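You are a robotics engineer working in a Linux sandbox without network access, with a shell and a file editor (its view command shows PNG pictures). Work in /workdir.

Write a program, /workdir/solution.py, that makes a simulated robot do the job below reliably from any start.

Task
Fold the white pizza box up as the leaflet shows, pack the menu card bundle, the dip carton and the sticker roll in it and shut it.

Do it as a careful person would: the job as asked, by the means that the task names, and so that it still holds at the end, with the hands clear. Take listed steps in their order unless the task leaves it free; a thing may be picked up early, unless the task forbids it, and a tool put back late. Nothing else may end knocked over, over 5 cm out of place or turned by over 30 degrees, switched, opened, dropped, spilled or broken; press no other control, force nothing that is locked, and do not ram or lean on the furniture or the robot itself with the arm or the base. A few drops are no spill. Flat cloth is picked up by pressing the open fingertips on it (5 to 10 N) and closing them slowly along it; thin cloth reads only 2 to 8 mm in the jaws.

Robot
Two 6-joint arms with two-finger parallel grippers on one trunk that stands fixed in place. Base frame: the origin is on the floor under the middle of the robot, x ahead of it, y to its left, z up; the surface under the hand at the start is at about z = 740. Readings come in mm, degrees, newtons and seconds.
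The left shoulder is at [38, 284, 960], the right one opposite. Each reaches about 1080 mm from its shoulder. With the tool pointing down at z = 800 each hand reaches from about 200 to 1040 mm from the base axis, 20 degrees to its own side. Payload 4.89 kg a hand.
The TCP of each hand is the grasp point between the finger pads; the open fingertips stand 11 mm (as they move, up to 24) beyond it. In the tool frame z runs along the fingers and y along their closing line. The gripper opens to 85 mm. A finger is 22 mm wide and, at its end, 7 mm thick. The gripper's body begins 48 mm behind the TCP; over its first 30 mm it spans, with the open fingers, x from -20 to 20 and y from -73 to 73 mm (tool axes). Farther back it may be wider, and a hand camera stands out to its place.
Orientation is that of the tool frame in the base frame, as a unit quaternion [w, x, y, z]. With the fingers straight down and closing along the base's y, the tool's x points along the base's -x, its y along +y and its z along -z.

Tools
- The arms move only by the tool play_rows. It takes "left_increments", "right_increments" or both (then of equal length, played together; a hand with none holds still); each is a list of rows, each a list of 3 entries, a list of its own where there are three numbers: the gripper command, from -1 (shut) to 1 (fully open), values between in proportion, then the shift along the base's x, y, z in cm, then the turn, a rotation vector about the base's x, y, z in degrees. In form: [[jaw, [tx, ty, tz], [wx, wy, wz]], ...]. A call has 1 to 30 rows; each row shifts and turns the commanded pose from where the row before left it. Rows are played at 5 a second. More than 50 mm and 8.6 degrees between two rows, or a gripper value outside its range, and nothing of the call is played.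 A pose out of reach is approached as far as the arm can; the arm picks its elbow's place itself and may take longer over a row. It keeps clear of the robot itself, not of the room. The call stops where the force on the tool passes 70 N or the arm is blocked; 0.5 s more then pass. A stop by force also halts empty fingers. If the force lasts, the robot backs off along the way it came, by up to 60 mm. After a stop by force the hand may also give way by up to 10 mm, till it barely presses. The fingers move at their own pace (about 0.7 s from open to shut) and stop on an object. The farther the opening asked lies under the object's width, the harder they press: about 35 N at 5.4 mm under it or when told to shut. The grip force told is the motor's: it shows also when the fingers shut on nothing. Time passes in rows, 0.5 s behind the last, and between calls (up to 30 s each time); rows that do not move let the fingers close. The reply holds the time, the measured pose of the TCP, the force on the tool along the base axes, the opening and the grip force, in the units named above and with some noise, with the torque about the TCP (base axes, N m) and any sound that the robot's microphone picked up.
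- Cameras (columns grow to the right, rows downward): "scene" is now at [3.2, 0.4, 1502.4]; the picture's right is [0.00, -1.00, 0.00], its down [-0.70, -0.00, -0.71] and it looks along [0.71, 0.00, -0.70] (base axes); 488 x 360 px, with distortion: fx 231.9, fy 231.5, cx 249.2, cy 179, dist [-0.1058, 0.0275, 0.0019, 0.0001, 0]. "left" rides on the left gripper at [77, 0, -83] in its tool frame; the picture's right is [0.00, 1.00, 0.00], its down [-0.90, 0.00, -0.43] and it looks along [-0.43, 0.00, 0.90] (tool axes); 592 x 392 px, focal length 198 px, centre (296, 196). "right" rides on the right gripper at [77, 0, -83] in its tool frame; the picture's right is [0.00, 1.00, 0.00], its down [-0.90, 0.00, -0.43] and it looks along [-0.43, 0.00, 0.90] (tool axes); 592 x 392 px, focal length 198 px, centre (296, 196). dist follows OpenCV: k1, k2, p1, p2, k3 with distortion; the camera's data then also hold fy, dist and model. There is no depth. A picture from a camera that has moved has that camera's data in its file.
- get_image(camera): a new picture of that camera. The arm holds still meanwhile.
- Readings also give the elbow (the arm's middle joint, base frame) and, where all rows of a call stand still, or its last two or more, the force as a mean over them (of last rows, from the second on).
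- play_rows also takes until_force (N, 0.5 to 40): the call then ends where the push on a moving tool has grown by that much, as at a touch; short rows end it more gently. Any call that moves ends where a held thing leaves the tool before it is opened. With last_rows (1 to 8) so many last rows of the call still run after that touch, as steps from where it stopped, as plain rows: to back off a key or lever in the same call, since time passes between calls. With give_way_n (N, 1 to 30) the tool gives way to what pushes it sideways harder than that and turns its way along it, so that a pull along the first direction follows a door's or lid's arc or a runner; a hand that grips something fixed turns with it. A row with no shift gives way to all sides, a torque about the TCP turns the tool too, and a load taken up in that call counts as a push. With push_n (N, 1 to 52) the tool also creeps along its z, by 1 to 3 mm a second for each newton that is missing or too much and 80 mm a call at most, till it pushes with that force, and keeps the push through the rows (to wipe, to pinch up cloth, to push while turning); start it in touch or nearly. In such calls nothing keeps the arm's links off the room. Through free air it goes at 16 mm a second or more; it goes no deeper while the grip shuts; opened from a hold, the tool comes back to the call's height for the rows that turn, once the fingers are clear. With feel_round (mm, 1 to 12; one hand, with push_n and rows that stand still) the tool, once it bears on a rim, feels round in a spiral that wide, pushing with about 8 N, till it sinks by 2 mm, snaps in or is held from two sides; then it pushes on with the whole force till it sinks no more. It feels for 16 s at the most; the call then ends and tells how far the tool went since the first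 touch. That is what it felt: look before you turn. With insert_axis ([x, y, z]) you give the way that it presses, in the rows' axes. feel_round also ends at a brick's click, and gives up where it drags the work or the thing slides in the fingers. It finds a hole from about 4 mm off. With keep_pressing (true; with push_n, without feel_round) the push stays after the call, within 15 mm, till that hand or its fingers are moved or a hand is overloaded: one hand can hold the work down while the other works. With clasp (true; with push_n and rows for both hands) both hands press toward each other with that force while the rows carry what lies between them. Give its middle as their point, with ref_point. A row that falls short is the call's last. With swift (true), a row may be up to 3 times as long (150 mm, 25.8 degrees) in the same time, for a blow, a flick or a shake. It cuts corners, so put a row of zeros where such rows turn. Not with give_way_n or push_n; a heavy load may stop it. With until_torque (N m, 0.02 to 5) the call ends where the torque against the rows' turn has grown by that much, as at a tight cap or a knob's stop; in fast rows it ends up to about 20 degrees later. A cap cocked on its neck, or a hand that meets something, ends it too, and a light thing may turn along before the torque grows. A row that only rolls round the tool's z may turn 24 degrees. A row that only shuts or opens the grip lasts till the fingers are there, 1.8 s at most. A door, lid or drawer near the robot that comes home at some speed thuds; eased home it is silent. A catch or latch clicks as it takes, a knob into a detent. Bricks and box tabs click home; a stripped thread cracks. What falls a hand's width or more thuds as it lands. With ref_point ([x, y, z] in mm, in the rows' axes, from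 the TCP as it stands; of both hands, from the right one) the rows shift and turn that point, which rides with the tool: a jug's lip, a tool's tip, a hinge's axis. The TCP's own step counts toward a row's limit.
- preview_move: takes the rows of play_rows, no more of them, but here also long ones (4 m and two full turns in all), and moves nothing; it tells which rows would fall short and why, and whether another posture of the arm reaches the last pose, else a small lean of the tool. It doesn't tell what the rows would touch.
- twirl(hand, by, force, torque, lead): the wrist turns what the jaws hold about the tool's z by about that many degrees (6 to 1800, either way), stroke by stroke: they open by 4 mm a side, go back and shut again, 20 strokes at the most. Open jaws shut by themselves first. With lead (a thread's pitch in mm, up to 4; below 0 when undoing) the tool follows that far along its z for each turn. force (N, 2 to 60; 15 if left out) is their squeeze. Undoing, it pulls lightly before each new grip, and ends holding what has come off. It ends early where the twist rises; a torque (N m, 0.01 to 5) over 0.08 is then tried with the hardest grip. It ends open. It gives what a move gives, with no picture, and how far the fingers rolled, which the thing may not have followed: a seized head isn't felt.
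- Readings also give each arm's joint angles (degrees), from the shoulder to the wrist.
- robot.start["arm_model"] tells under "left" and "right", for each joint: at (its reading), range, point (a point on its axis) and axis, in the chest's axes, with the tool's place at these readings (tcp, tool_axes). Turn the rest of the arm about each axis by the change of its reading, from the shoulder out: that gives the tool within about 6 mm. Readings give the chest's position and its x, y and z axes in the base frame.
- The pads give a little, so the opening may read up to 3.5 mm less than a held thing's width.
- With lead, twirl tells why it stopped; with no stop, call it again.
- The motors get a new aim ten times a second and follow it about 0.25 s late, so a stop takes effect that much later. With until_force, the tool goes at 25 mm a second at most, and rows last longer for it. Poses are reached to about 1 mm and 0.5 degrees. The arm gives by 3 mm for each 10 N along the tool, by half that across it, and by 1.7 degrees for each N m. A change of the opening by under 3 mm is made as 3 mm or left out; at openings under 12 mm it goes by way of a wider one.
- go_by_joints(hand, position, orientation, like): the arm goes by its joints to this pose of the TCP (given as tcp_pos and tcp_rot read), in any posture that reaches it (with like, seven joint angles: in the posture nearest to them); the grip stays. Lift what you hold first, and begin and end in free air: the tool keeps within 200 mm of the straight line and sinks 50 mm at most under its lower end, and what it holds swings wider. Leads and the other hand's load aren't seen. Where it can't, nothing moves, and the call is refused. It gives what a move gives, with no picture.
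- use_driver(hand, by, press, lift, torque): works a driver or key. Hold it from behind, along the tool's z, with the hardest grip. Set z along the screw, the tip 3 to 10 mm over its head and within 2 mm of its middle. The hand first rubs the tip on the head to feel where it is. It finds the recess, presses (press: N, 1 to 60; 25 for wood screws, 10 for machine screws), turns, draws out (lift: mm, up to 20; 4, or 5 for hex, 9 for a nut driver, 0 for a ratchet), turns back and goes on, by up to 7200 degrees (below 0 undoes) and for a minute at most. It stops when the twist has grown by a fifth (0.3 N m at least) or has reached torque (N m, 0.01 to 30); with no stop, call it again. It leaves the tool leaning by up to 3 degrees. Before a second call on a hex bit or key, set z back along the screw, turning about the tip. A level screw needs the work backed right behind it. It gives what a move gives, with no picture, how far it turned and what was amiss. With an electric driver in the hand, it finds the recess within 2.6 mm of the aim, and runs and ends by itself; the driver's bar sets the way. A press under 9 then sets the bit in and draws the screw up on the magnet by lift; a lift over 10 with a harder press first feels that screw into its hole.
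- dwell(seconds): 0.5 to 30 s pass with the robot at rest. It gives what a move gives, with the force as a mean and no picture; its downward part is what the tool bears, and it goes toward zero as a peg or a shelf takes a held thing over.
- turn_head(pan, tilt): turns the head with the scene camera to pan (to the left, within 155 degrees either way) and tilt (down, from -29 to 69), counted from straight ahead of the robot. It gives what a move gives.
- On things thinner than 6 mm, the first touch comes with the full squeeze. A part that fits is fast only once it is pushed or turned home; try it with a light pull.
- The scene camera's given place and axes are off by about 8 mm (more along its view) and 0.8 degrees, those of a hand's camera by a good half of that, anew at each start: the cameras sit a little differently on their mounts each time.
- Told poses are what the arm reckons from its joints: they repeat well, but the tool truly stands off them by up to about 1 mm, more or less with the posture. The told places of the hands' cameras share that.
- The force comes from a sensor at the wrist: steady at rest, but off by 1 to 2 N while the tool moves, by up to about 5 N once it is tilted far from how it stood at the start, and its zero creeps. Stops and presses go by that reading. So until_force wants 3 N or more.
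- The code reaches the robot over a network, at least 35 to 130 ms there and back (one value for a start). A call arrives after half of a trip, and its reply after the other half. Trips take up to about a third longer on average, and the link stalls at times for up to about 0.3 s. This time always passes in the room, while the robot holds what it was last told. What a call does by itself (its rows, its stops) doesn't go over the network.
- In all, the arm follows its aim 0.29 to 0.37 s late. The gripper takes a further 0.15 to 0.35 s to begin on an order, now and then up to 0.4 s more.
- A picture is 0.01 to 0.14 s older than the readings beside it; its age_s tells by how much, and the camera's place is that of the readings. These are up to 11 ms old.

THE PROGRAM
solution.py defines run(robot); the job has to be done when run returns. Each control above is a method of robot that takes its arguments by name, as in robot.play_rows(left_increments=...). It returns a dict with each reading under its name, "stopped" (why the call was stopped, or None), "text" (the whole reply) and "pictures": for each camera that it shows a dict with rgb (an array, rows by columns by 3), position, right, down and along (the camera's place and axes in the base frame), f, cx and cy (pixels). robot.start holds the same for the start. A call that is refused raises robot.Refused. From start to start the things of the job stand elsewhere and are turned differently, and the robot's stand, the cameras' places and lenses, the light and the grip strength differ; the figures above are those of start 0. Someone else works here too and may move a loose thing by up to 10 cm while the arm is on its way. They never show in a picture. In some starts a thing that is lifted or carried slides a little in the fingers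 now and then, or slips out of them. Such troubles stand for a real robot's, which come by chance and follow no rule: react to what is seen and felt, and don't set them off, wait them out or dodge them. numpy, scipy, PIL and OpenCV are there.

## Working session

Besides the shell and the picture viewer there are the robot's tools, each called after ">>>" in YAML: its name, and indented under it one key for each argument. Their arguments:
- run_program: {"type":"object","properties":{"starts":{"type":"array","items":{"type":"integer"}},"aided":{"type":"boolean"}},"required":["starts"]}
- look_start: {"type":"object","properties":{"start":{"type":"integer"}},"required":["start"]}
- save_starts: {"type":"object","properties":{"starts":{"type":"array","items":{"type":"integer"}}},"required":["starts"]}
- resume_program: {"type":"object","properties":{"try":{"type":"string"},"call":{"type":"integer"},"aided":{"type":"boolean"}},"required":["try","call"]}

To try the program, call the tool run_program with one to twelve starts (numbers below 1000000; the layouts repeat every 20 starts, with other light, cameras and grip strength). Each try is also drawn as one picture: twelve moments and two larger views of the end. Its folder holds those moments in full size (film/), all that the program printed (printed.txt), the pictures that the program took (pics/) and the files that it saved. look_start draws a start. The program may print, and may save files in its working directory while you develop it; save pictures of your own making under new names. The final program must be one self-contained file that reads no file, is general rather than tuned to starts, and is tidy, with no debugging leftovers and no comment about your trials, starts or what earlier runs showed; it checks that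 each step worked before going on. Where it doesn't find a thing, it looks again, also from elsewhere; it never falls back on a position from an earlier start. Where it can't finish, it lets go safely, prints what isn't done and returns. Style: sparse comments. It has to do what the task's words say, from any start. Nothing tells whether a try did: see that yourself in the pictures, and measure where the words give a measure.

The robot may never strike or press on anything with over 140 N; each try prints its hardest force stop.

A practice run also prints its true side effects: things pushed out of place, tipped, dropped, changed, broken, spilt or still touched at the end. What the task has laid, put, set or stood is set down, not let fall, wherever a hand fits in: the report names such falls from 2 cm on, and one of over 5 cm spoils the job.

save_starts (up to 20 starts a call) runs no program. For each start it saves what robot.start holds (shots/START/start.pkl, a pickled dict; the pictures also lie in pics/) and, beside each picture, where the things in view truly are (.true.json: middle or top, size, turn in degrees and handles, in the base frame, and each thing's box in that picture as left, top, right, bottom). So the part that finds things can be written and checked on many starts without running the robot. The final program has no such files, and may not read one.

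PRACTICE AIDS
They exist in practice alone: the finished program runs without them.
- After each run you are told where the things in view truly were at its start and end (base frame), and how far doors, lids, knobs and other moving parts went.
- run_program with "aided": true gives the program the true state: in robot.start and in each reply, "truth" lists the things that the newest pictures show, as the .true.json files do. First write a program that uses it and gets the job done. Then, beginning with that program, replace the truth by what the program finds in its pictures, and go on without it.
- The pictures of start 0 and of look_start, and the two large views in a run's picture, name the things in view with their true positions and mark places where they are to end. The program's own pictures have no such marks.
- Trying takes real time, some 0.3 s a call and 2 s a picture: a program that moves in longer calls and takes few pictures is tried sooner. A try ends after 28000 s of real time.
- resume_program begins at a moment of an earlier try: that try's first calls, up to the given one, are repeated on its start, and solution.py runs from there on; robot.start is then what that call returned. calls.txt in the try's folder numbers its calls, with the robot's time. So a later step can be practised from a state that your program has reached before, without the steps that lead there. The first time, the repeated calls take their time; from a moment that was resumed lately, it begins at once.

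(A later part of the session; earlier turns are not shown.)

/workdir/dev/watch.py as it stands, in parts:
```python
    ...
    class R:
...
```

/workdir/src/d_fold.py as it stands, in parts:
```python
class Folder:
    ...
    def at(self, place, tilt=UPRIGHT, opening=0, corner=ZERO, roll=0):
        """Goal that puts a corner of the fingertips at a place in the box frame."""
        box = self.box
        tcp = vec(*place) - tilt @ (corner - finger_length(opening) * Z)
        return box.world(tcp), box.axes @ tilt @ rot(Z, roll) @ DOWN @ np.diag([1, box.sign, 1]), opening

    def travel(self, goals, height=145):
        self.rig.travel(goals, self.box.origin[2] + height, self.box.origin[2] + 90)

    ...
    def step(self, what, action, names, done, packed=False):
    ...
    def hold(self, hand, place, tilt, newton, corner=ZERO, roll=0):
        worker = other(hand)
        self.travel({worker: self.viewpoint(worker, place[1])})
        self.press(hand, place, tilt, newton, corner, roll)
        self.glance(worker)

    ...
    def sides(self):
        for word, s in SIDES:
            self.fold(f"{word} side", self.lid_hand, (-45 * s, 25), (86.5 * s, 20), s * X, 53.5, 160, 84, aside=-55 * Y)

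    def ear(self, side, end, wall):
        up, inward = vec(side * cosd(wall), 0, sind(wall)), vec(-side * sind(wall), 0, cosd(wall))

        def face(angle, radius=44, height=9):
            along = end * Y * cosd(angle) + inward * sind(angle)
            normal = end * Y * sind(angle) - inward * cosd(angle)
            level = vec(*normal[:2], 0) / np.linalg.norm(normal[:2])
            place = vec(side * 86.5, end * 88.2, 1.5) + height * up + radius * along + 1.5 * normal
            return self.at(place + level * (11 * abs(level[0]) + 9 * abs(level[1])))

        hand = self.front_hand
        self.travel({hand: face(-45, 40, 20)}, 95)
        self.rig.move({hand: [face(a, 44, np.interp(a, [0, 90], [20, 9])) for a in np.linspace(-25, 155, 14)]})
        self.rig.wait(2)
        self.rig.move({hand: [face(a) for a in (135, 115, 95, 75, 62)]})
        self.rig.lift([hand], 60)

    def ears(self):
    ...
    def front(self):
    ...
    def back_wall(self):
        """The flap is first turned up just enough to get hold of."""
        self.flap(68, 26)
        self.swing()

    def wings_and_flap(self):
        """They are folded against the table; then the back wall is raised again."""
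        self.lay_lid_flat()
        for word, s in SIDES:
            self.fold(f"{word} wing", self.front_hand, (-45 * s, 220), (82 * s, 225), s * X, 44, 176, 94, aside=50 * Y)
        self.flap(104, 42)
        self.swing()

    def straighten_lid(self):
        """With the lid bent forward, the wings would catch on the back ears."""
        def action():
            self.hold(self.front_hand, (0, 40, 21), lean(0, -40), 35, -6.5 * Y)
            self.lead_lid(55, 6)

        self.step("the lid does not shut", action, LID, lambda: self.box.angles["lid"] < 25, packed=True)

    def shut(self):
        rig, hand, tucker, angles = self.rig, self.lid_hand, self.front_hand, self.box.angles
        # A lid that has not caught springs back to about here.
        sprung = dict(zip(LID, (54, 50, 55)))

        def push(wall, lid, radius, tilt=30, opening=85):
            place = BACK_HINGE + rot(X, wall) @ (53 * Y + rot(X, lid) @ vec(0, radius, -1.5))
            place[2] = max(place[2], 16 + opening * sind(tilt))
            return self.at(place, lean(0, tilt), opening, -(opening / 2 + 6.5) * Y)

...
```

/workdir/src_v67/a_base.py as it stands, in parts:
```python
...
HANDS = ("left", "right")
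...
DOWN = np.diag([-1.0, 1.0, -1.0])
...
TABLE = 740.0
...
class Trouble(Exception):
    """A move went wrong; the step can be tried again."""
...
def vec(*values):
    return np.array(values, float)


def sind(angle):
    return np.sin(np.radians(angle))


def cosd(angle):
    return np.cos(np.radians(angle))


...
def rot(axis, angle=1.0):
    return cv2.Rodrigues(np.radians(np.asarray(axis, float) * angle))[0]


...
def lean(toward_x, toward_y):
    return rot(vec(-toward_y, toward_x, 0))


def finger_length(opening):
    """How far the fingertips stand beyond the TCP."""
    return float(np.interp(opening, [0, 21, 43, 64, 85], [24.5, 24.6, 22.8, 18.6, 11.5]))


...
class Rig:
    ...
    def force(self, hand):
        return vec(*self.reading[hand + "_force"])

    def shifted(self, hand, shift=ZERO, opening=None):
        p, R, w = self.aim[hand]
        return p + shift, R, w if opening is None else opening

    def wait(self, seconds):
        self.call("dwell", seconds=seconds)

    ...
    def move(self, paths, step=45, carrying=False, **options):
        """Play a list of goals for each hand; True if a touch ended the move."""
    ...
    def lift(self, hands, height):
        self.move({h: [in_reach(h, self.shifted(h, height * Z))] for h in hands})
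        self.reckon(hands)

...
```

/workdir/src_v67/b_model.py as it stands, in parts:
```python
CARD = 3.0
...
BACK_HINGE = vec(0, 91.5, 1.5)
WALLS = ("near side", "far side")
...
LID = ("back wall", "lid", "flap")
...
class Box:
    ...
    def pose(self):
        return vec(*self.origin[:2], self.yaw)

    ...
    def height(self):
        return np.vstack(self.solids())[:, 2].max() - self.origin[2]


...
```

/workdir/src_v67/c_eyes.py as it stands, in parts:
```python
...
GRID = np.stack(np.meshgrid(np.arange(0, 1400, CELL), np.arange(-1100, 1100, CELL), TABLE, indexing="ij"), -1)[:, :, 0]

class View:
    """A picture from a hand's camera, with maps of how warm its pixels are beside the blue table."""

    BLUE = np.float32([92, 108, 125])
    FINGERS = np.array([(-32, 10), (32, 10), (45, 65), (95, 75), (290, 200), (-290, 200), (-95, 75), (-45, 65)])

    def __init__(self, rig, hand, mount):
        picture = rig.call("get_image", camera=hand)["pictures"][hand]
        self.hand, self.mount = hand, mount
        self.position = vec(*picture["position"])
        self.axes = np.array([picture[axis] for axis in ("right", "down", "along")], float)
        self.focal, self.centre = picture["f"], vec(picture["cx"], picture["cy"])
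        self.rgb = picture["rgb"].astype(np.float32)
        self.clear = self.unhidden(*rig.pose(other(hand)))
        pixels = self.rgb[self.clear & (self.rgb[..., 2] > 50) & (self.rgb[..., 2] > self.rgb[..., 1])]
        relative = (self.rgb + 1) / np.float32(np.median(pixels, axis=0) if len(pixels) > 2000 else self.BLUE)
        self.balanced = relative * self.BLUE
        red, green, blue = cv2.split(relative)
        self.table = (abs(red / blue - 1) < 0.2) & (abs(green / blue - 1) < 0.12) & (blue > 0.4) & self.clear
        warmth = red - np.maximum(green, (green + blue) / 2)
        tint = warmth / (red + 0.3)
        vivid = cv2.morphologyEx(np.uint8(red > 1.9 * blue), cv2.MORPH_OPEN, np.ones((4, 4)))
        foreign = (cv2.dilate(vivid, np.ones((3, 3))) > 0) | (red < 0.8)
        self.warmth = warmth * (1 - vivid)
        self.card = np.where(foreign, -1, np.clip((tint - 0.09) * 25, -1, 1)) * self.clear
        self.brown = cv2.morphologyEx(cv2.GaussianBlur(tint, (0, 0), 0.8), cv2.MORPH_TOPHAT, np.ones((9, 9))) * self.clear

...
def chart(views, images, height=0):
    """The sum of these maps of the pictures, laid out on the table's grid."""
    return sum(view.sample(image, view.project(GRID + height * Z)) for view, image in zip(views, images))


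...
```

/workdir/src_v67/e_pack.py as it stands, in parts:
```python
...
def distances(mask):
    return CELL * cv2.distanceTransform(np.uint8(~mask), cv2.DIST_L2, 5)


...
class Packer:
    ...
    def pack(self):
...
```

>>> resume_program:
  try: "064_start36"
  call: 358
  aided: true

```text
start 36: the program ran to its end; ended at 848 s after 88 calls; force stops 0; side effects: none; picture: runs/069_start36/film.png
truly, at the start (base frame, mm): white pizza box middle [656.0, 1.0, 741.0], turned 2.0 degrees; menu card bundle middle [650.0, 486.0, 749.0], turned 155.0 degrees; white pizza box inside top [656.0, 3.0, 743.0], turned 2.0 degrees; dip carton middle [657.0, -266.0, 752.0], turned 23.0 degrees; sticker roll middle [626.0, -421.0, 751.0], turned 28.0 degrees; white pizza box lid middle [647.0, 232.0, 741.0], turned to 0.0 degrees (shut 90.0, open 0.0); white pizza box right lid wing middle [750.0, 240.0, 741.0], turned to 0.0 degrees (shut 90.0, open 0.0); white pizza box back wall middle [652.0, 120.0, 741.0], turned to -0.0 degrees (shut 90.0, open 0.0); white pizza box right back ear middle [765.0, 123.0, 741.0], turned to 0.0 degrees (shut 90.0, open 0.0); white pizza box lid flap middle [643.0, 341.0, 741.0], turned to 0.0 degrees (shut 90.0, open 0.0); white pizza box left lid wing middle [545.0, 232.0, 741.0], turned to 0.0 degrees (shut 90.0, open 0.0); white pizza box left back ear middle [539.0, 115.0, 741.0], turned to 0.0 degrees (shut 90.0, open 0.0); white pizza box right side middle [769.0, 6.0, 741.0], turned to 0.0 degrees (shut 90.0, open 0.0); white pizza box inner wall middle [663.0, -176.0, 741.0], turned to -0.0 degrees (shut 90.0, open 0.0); leaflet middle [1006.0, 95.0, 873.0], turned -87.0 degrees; white pizza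 box left side middle [543.0, -3.0, 741.0], turned to 0.0 degrees (shut 90.0, open 0.0)
truly, at the end (base frame, mm): white pizza box lid middle [616.0, 22.0, 798.0], turned to 90.3 degrees (shut 90.0, open 0.0); white pizza box wall top middle [616.0, -74.0, 794.0], turned to 91.3 degrees (shut 90.0, open 0.0); white pizza box lid flap middle [616.0, -66.0, 779.0], turned to 89.0 degrees (shut 90.0, open 0.0); white pizza box right side middle [703.0, 15.0, 768.0], turned to 89.3 degrees (shut 90.0, open 0.0); white pizza box inner wall middle [616.0, -70.0, 768.0], turned to 87.9 degrees (shut 90.0, open 0.0); white pizza box front wall middle [616.0, -77.0, 768.0], turned to 89.5 degrees (shut 90.0, open 0.0); white pizza box left lid wing middle [538.0, 17.0, 778.0], turned to 100.7 degrees (shut 90.0, open 0.0); white pizza box left side middle [529.0, 14.0, 768.0], turned to 89.4 degrees (shut 90.0, open 0.0); white pizza box back wall middle [615.0, 107.0, 768.0], turned to 87.5 degrees (shut 90.0, open 0.0); leaflet middle [1006.0, 95.0, 873.0], turned -87.0 degrees
truly, parts that move: white pizza box lid turns from 90 (shut) to 0 (open) degrees: 0 at the start, -2.7 to 90.3 on the way, 90.3 at the end; white pizza box right lid wing turns from 90 (shut) to 0 (open) degrees: 0 at the start, 0 to 100.9 on the way, 100.4 at the end; white pizza box back wall turns from 90 (shut) to 0 (open) degrees: -0 at the start, -0 to 90.5 on the way, 87.5 at the end; white pizza box right back ear turns from 90 (shut) to 0 (open) degrees: 0 at the start, 0 to 90 on the way, 89.4 at the end; white pizza box lid flap turns from 90 (shut) to 0 (open) degrees: 0 at the start, 0 to 107.5 on the way, 89 at the end; white pizza box left lid wing turns from 90 (shut) to 0 (open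) degrees: 0 at the start, 0 to 101.3 on the way, 100.7 at the end; white pizza box left back ear turns from 90 (shut) to 0 (open) degrees: 0 at the start, 0 to 90 on the way, 89.4 at the end; white pizza box right side turns from 90 (shut) to 0 (open) degrees: 0 at the start, 0 to 89.3 on the way, 89.3 at the end
```

```bash
cd /workdir && cut -c1-150 $(ls -d runs/* | tail -1)/log.txt | sed -n '20,70p'
```

```text
look#3 t725 q0.93 [616.  18.   0.] [ 0.1 -0.8 -0.3] bw51(56) lid49(50) flap45(47)
t728 l [ 35 240 284] F[1 0 0] w0 bw=56 lid=50 flap=47 nw=101 box [0 1] 0
t729 r [ 0 46 71] F[ 0  1 -1] w0 bw=51 lid=50 flap=47 nw=101 box [0 1] 0
t731 r [ 0 45 45] F[ 0  1 -1] w0 bw=51 lid=50 flap=47 nw=101 box [0 1] 0
t734 r [ 0 45 23] F[ 0  1 -1] w0 bw=51 lid=50 flap=47 nw=101 box [0 1] 0
t735 r [ 0 45 23] F[-1  3 36] w0 bw=51 lid=50 flap=47 nw=101 box [0 1] 0
t737 l [ 34 240 284] F[1 0 0] w0 bw=51 lid=50 flap=47 nw=101 box [0 1] 0
t740 l [  0  48 254] F[-1  0  1] w54 bw=51 lid=50 flap=47 nw=101 box [0 0] 0
t742 l [  0  81 231] F[-1  0  2] w3 bw=41 lid=60 flap=25 nw=101 box [0 0] 0
t747 l [  0  79 245] F[ 2  1 -2] w3 bw=62 lid=35 flap=28 nw=101 box [0 0] -0
t750 l [  0 214 208] F[-2  0  1] w3 bw=31 lid=30 flap=47 nw=101 box [0 0] -0
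t759 l [ -1 189 260] F[-1  1  0] w34 bw=31 lid=32 flap=47 nw=101 box [0 0] -0
t760 l [ -1 189 300] F[-1  1  0] w34 bw=31 lid=32 flap=47 nw=101 box [0 0] -0
t762 l [ 35 240 287] F[ 1 -1  0] w0 bw=31 lid=32 flap=47 nw=101 box [0 0] -0
t763 r [-3 43 46] F[-1  0 -1] w0 bw=31 lid=33 flap=47 nw=101 box [-1  0] 0
t766 r [ 35 -29 243] F[0 1 0] w0 bw=31 lid=33 flap=47 nw=101 box [-1  0] 0
t768 l [ 36 240 287] F[1 0 0] w0 r [ 35 -30 250] F[ 0  0 -1] w0 bw=31 lid=33 flap=47 nw=101 box [-1  0] 0
look#6 t768 q0.95 [615.  18.   0.] [-0.4 -0.4 -0.3] bw32(31) lid32(33) flap44(47)
t770 l [ 35 239 272] F[ 1 -1  0] w0 bw=31 lid=33 flap=47 nw=101 box [0 0] 0
t772 r [ 0 45 72] F[ 0  0 -1] w0 bw=31 lid=33 flap=47 nw=101 box [0 0] 0
t774 r [ 0 45 46] F[ 0  1 -2] w0 bw=31 lid=33 flap=47 nw=101 box [0 0] 0
t776 r [ 0 45 23] F[ 0  1 -1] w0 bw=32 lid=33 flap=47 nw=101 box [1 1] 0
t778 r [ 0 45 23] F[-3  3 35] w0 bw=32 lid=33 flap=47 nw=101 box [1 1] 0
t779 l [ 34 240 272] F[2 0 0] w0 bw=32 lid=33 flap=47 nw=101 box [1 1] 0
look#8 t779 q1.00 [617.  16.   0.] [ 0.3 -2.   0. ]
t782 l [  0 191 243] F[-1  0  1] w34 bw=32 lid=33 flap=47 nw=101 box [0 2] -0
t785 l [  1 204 204] F[-1  0  0] w3 bw=34 lid=31 flap=51 nw=101 box [0 2] -0
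t790 l [  0  78 243] F[ -1   2 -22] w3 bw=86 lid=8 flap=30 nw=101 box [0 2] -0
t793 l [  0 212 210] F[-1 -6 -9] w3 bw=52 lid=6 flap=47 nw=101 box [0 2] -0
t803 l [  1 189 260] F[-1  0  0] w34 bw=42 lid=15 flap=47 nw=101 box [0 2] -0
t804 l [  1 189 299] F[-1  0  0] w34 bw=42 lid=15 flap=47 nw=101 box [0 2] -0
t806 l [ 36 240 288] F[ 1 -1  0] w0 bw=42 lid=15 flap=47 nw=101 box [0 2] -0
t806 r [-3 45 45] F[-1  1 -2] w0 bw=42 lid=15 flap=47 nw=101 box [0 2] 0
t809 r [ 35 -30 243] F[-1  1 -1] w0 bw=42 lid=15 flap=47 nw=101 box [0 2] 0
t811 l [ 36 240 288] F[ 1 -1  0] w0 r [ 35 -30 251] F[ 0  0 -1] w0 bw=42 lid=15 flap=47 nw=101 box [0 2] 0
look#9 t810 q0.95 [616.  18.   0.] [-0.5 -0.5 -0.2] bw41(42) lid15(15) flap42(47)
t814 l [ 35 240 270] F[ 1 -1  0] w0 bw=42 lid=15 flap=47 nw=101 box [0 0] 0
t816 r [  0 -83  80] F[ 0  1 -1] w0 bw=42 lid=15 flap=47 nw=101 box [0 0] 0
t818 r [  0 -83  59] F[ 1  1 -1] w0 bw=42 lid=15 flap=47 nw=101 box [0 1] 0
t820 r [  0 -83  57] F[ 2  5 24] w0 bw=42 lid=15 flap=47 nw=101 box [0 1] 0
t821 l [ 35 241 270] F[ 1 -1  0] w0 bw=42 lid=15 flap=47 nw=101 box [0 1] 0
t823 l [  0 298 202] F[ 3  1 -1] w0 bw=42 lid=15 flap=47 nw=101 box [0 0] 0
t828 l [ 1 76 83] F[2 1 0] w85 bw=82 lid=59 flap=47 nw=101 box [0 1] 0
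t829 r [ -2 -85  68] F[ 0  1 -2] w0 bw=82 lid=59 flap=47 nw=101 box [0 0] 0
t831 r [   0 -150  100] F[ 0  1 -2] w0 bw=83 lid=59 flap=47 nw=101 box [0 0] 0
t832 l [ 0 59 65] F[2 1 0] w85 bw=89 lid=67 flap=47 nw=101 box [0 0] 0
t834 r [  0 -96 120] F[-1  1 -1] w0 bw=90 lid=66 flap=47 nw=101 box [0 0] 0
t836 r [  0 -73  97] F[-1 -4  0] w0 l [ 1 55 67] F[ 2  6 -1] w86 bw=88 lid=68 flap=108 nw=101 box [ 0 -1] 0
t838 r [  0 -83  61] F[ 1 -3 -2] w0 l [ 1 55 49] F[0 6 6] w86 bw=88 lid=81 flap=100 nw=101 box [ 0 -1] -0
t840 r [  -1 -130  100] F[ 0  1 -2] w0 bw=87 lid=82 flap=92 nw=101 box [ 0 -3] -0
t842 l [ 0 52 36] F[ 2 -1  1] w85 bw=88 lid=90 flap=89 nw=101 box [ 0 -3] -0
```

```bash
cd /workdir; awk 'length>120{print FILENAME":"FNR": "$0}' src/*.py; python -m pyflakes --version 2>/dev/null; python -m pycodestyle --version 2>/dev/null
```

```text
src/b_model.py:33:     return {name: (parent, np.array([(x, y, CARD / 2) for x, y in outline])) for name, (parent, outline) in panels.items()}
src/c_eyes.py:31:         self.brown = cv2.morphologyEx(cv2.GaussianBlur(tint, (0, 0), 0.8), cv2.MORPH_TOPHAT, np.ones((9, 9))) * self.clear
src/c_eyes.py:37:         balls = [(0, 0, z, np.clip(30 - 0.6 * z, 25, 62)) for z in range(20, -400, -25)] + [(x, 0, -97, 30) for x in (-45, 50, 80)]
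src/c_eyes.py:236:         evidence = [np.float32(1.2 * colour - 0.2 * view.clear - 0.8 * view.table) for view, colour in zip(views, colours)]
src/d_fold.py:184:         self.step("the ears are not folded in", action, [*ears, *WALLS], lambda: min(angles[name] for name in ears) >= 70)
src/d_fold.py:365:             rig.move({tucker: [tuck(65, flap, 58, 20)] * int(flap < 40) + [tuck(65, flap, 26, 22), tuck(65, flap, 24, 6)]})
src/d_fold.py:368:             rig.move({tucker: [tuck(lid, 118, r) for lid, r in down], hand: [corner(lid + 1) for lid, _ in down]}, step=12)
src/d_fold.py:369:             rig.move({tucker: [rig.shifted(tucker, self.box.axes @ vec(0, -12, 4)), self.at((0, -130, 100), lean(0, -40))]}, step=10)
src/d_fold.py:372:             rig.move({hand: [rig.shifted(hand, self.box.axes @ vec(0, 8, 10)), rig.shifted(hand, self.box.axes @ vec(0, 60, 120))]})
src/e_pack.py:35:         self.rig.travel({hand: (vec(x, middle + side * y, TABLE + height), lean(0, side * tilt) @ rot(Z, side * roll) @ DOWN, 0)
src/e_pack.py:55:         free = cv2.morphologyEx(np.uint8(chart(views, [view.table for view in views]) > 0.5), cv2.MORPH_OPEN, np.ones((3, 3)))
src/e_pack.py:64:         taken = (chart(views, [view.clear for view in views]) > 0.5) & (free == 0) & ~loose & (GRID[..., 0] > self.edge + 20)
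src/e_pack.py:101:         spots = GRID[(room > radius + 35) & (GRID[..., 0] > self.edge + radius + 30) & (GRID[..., 0] < 860) & (abs(GRID[..., 1]) < 600)]
src/e_pack.py:149:             placed = max(np.hypot(*off[:2]) / 10, abs(off[2]) / 2.5) < (1 if exactly else 3) or box.angles["back wall"] > 8
src/e_pack.py:180:         for roll in [thing.pose[2] + k * thing.symmetry for k in range(-36, 37) if abs(thing.pose[2] + k * thing.symmetry) < 112]:
src/e_pack.py:183:                 p = vec(*thing.pose[:2], thing.level + thing.size[2] - 15 + 11 * sind(tilt)) - finger_length(width) * R[:, 2]
src/e_pack.py:222:         goals = [(point + rot(Z, share * turn) @ (p - start), rot(Z, share * turn) @ R, w) for point, share in zip(way, shares)]
src/e_pack.py:281:         for step in (folder.sides, folder.ears, folder.front, folder.back_wall, folder.wings_and_flap, packer.pack, folder.shut):
```

```bash
cd /workdir && python - <<'P'
def edit(f,pairs):
    s=open('src/'+f).read()
    for a,b in pairs:
        assert s.count(a)==1,(f,a,s.count(a))
        s=s.replace(a,b)
    open('src/'+f,'w').write(s)
edit('b_model.py',[('''    return {name: (parent, np.array([(x, y, CARD / 2) for x, y in outline])) for name, (parent, outline) in panels.items()}
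''','''    return {name: (parent, np.array([(x, y, CARD / 2) for x, y in outline]))
            for name, (parent, outline) in panels.items()}
''')])
edit('c_eyes.py',[('''

class View:''','''

def without_specks(mask, size):
    return cv2.morphologyEx(np.uint8(mask), cv2.MORPH_OPEN, np.ones((size, size)))


class View:'''),
('cv2.morphologyEx(np.uint8(red > 1.9 * blue), cv2.MORPH_OPEN, np.ones((4, 4)))','without_specks(red > 1.9 * blue, 4)'),
('''        self.brown = cv2.morphologyEx(cv2.GaussianBlur(tint, (0, 0), 0.8), cv2.MORPH_TOPHAT, np.ones((9, 9))) * self.clear
''','''        smooth = cv2.GaussianBlur(tint, (0, 0), 0.8)
        self.brown = cv2.morphologyEx(smooth, cv2.MORPH_TOPHAT, np.ones((9, 9))) * self.clear
'''),
(''' for z in range(20, -400, -25)] + [(x, 0, -97, 30) for x in (-45, 50, 80)]
''',''' for z in range(20, -400, -25)]
        balls += [(x, 0, -97, 30) for x in (-45, 50, 80)]
'''),
('''0.8 * view.table) for view, colour in zip(views, colours)]''','''0.8 * view.table)
                    for view, colour in zip(views, colours)]''')])
edit('d_fold.py',[('''action, [*ears, *WALLS], lambda: min(''','''action, [*ears, *WALLS],
                  lambda: min('''),
('up, inward = vec(side * cosd(wall)','up, inside = vec(side * cosd(wall)'),
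('end * Y * cosd(angle) + inward * sind(angle)','end * Y * cosd(angle) + inside * sind(angle)'),
('end * Y * sind(angle) - inward * cosd(angle)','end * Y * sind(angle) - inside * cosd(angle)'),
])
s=open('src/d_fold.py').read()
a=s.index('    def shut(self):')
s=s[:a]+'''    def push(self, wall, lid, radius, tilt=30, opening=85):
        """Goal that puts the leading finger on the outside of the lid, that far from its crease."""
        place = BACK_HINGE + rot(X, wall) @ (53 * Y + rot(X, lid) @ vec(0, radius, -1.5))
        place[2] = max(place[2], 16 + opening * sind(tilt))
        return self.at(place, lean(0, tilt), opening, -(opening / 2 + 6.5) * Y)

    def raise_lid(self):
        """Push the lid up and over, while the other hand holds the front wall."""
        rig, hand, holder, angles = self.rig, self.lid_hand, self.front_hand, self.box.angles
        self.hold(holder, (0, -88, 55), lean(0, -45), 25, -6.5 * Y)
        start, bend = angles["back wall"], angles["lid"]
        keys = ((20, 0, 158, 42, 0), (35, 0, 155, 40, 40), (50, 0, 150, 40), (70, 5, 130, 40), (85, 10, 105, 35),
                (90, 20, 85), (90, 35, 78), (90, 50, 78))
        way = [self.push(start - 8, bend, 160, 42, 0)]
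        way += [self.push(wall, max(lid, bend), *rest) for wall, lid, *rest in keys if wall > start]
        self.travel({hand: self.push(start - 8, bend, 235, 42, 0)}, self.box.height() + 70)
        rig.move({hand: way}, step=15)
        # Unless it catches, the lid springs back to about here.
        angles.update(zip(LID, (54, 50, 55)))
        if np.linalg.norm(rig.force(hand)) > 25:
            rig.move({hand: way[::-1]}, step=15)
            raise Trouble("the lid has jammed")
        rig.lift([holder], 22)
        rig.move({holder: [self.at((0, -150, 100), lean(0, -45))]}, step=15)
        rig.move({hand: [self.push(90, 60, 78), self.push(90, 67, 82)]}, step=10)

    def tuck_in(self, flap):
        """One hand bends the flap in behind the front wall as the other brings the lid down."""
        rig, hand, tucker = self.rig, self.lid_hand, self.front_hand

        def corner(lid):
            """One finger on the lid, the other against the back wall."""
            return self.push(90, lid, 81.7 / sind(lid))

        def tuck(lid, angle, radius, gap=0):
            on_flap = rot(X, angle) @ vec(0, radius, -1.5 - gap)
            place = BACK_HINGE + 53 * Z + rot(X, 90 + lid) @ (173.2 * Y + on_flap)
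            return self.at(place, lean(0, -40), 0, vec(0, 9.5, 2.5))

        def away(which, y, z):
            return rig.shifted(which, self.box.axes @ vec(0, y, z))

        detour = [tuck(65, flap, 58, 20)] if flap < 40 else []
        rig.move({tucker: detour + [tuck(65, flap, 26, 22), tuck(65, flap, 24, 6)]})
        rig.move({tucker: [tuck(65, a, 24) for a in np.linspace(flap + 10, 118, 9)], hand: [corner(67)]}, step=8)
        down = ((68, 24), (71, 23), (74, 21), (77, 19), (80, 16))
        rig.move({tucker: [tuck(lid, 118, radius) for lid, radius in down],
                  hand: [corner(lid + 1) for lid, _ in down]}, step=12)
        rig.move({tucker: [away(tucker, -12, 4), self.at((0, -130, 100), lean(0, -40))]}, step=10)
        rig.move({hand: [corner(84), corner(87), corner(89)]}, step=8)
        rig.wait(1)
        rig.move({hand: [away(hand, 8, 10), away(hand, 60, 120)]})

    def shut(self):
        angles = self.box.angles

        def action():
            if angles["lid"] > 25 and angles["back wall"] < 80:
                self.straighten_lid()
            flap = angles["flap"]
            self.raise_lid()
            self.tuck_in(flap)

        self.step("the lid is not shut", action, LID,
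                  lambda: angles["back wall"] >= 80 and angles["back wall"] + angles["lid"] >= 173, packed=True)


'''
open('src/d_fold.py','w').write(s)
edit('e_pack.py',[('''        self.rig.travel({hand: (vec(x, middle + side * y, TABLE + height), lean(0, side * tilt) @ rot(Z, side * roll) @ DOWN, 0)
                         for hand, side in zip(HANDS, (1, -1))}, TABLE + height)
''','''        z = TABLE + height
        self.rig.travel({hand: (vec(x, middle + side * y, z), lean(0, side * tilt) @ rot(Z, side * roll) @ DOWN, 0)
                         for hand, side in zip(HANDS, (1, -1))}, z)
'''),
('cv2.morphologyEx(np.uint8(chart(views, [view.table for view in views]) > 0.5), cv2.MORPH_OPEN, np.ones((3, 3)))','without_specks(chart(views, [view.table for view in views]) > 0.5, 3)'),
('''        taken = (chart(views, [view.clear for view in views]) > 0.5) & (free == 0) & ~loose & (GRID[..., 0] > self.edge + 20)
        self.fixed = distances(cv2.morphologyEx(np.uint8(taken), cv2.MORPH_OPEN, np.ones((4, 4))) > 0)
''','''        seen = (chart(views, [view.clear for view in views]) > 0.5) & (GRID[..., 0] > self.edge + 20)
        self.fixed = distances(without_specks(seen & (free == 0) & ~loose, 4) > 0)
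'''),
('''        spots = GRID[(room > radius + 35) & (GRID[..., 0] > self.edge + radius + 30) & (GRID[..., 0] < 860) & (abs(GRID[..., 1]) < 600)]
''','''        x, y = GRID[..., 0], GRID[..., 1]
        spots = GRID[(room > radius + 35) & (x > self.edge + radius + 30) & (x < 860) & (abs(y) < 600)]
'''),
('''            placed = max(np.hypot(*off[:2]) / 10, abs(off[2]) / 2.5) < (1 if exactly else 3) or box.angles["back wall"] > 8
''','''            astray = max(np.hypot(*off[:2]) / 10, abs(off[2]) / 2.5)
            placed = astray < (1 if exactly else 3) or box.angles["back wall"] > 8
'''),
('''        for roll in [thing.pose[2] + k * thing.symmetry for k in range(-36, 37) if abs(thing.pose[2] + k * thing.symmetry) < 112]:
''','''        rolls = thing.pose[2] + thing.symmetry * np.arange(-36, 37)
        for roll in rolls[abs(rolls) < 112]:
'''),
('''                p = vec(*thing.pose[:2], thing.level + thing.size[2] - 15 + 11 * sind(tilt)) - finger_length(width) * R[:, 2]
''','''                tips = vec(*thing.pose[:2], thing.level + thing.size[2] - 15 + 11 * sind(tilt))
                p = tips - finger_length(width) * R[:, 2]
'''),
('''rot(Z, share * turn) @ R, w) for point, share in zip(way, shares)]''','''rot(Z, share * turn) @ R, w)
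                 for point, share in zip(way, shares)]'''),
('''        for step in (folder.sides, folder.ears, folder.front, folder.back_wall, folder.wings_and_flap, packer.pack, folder.shut):
            step()
''','''        folder.sides()
        folder.ears()
        folder.front()
        folder.back_wall()
        folder.wings_and_flap()
        packer.pack()
        folder.shut()
''')])
P
awk 'length>120{print FILENAME":"FNR": "$0}' src/*.py; dev/build -; tail -c 200 src/d_fold.py | cat -A | tail -4
```

```text
1406 solution.py
        self.step("the lid is not shut", action, LID,$
                  lambda: angles["back wall"] >= 80 and angles["back wall"] + angles["lid"] >= 173, packed=True)$
$
$
```

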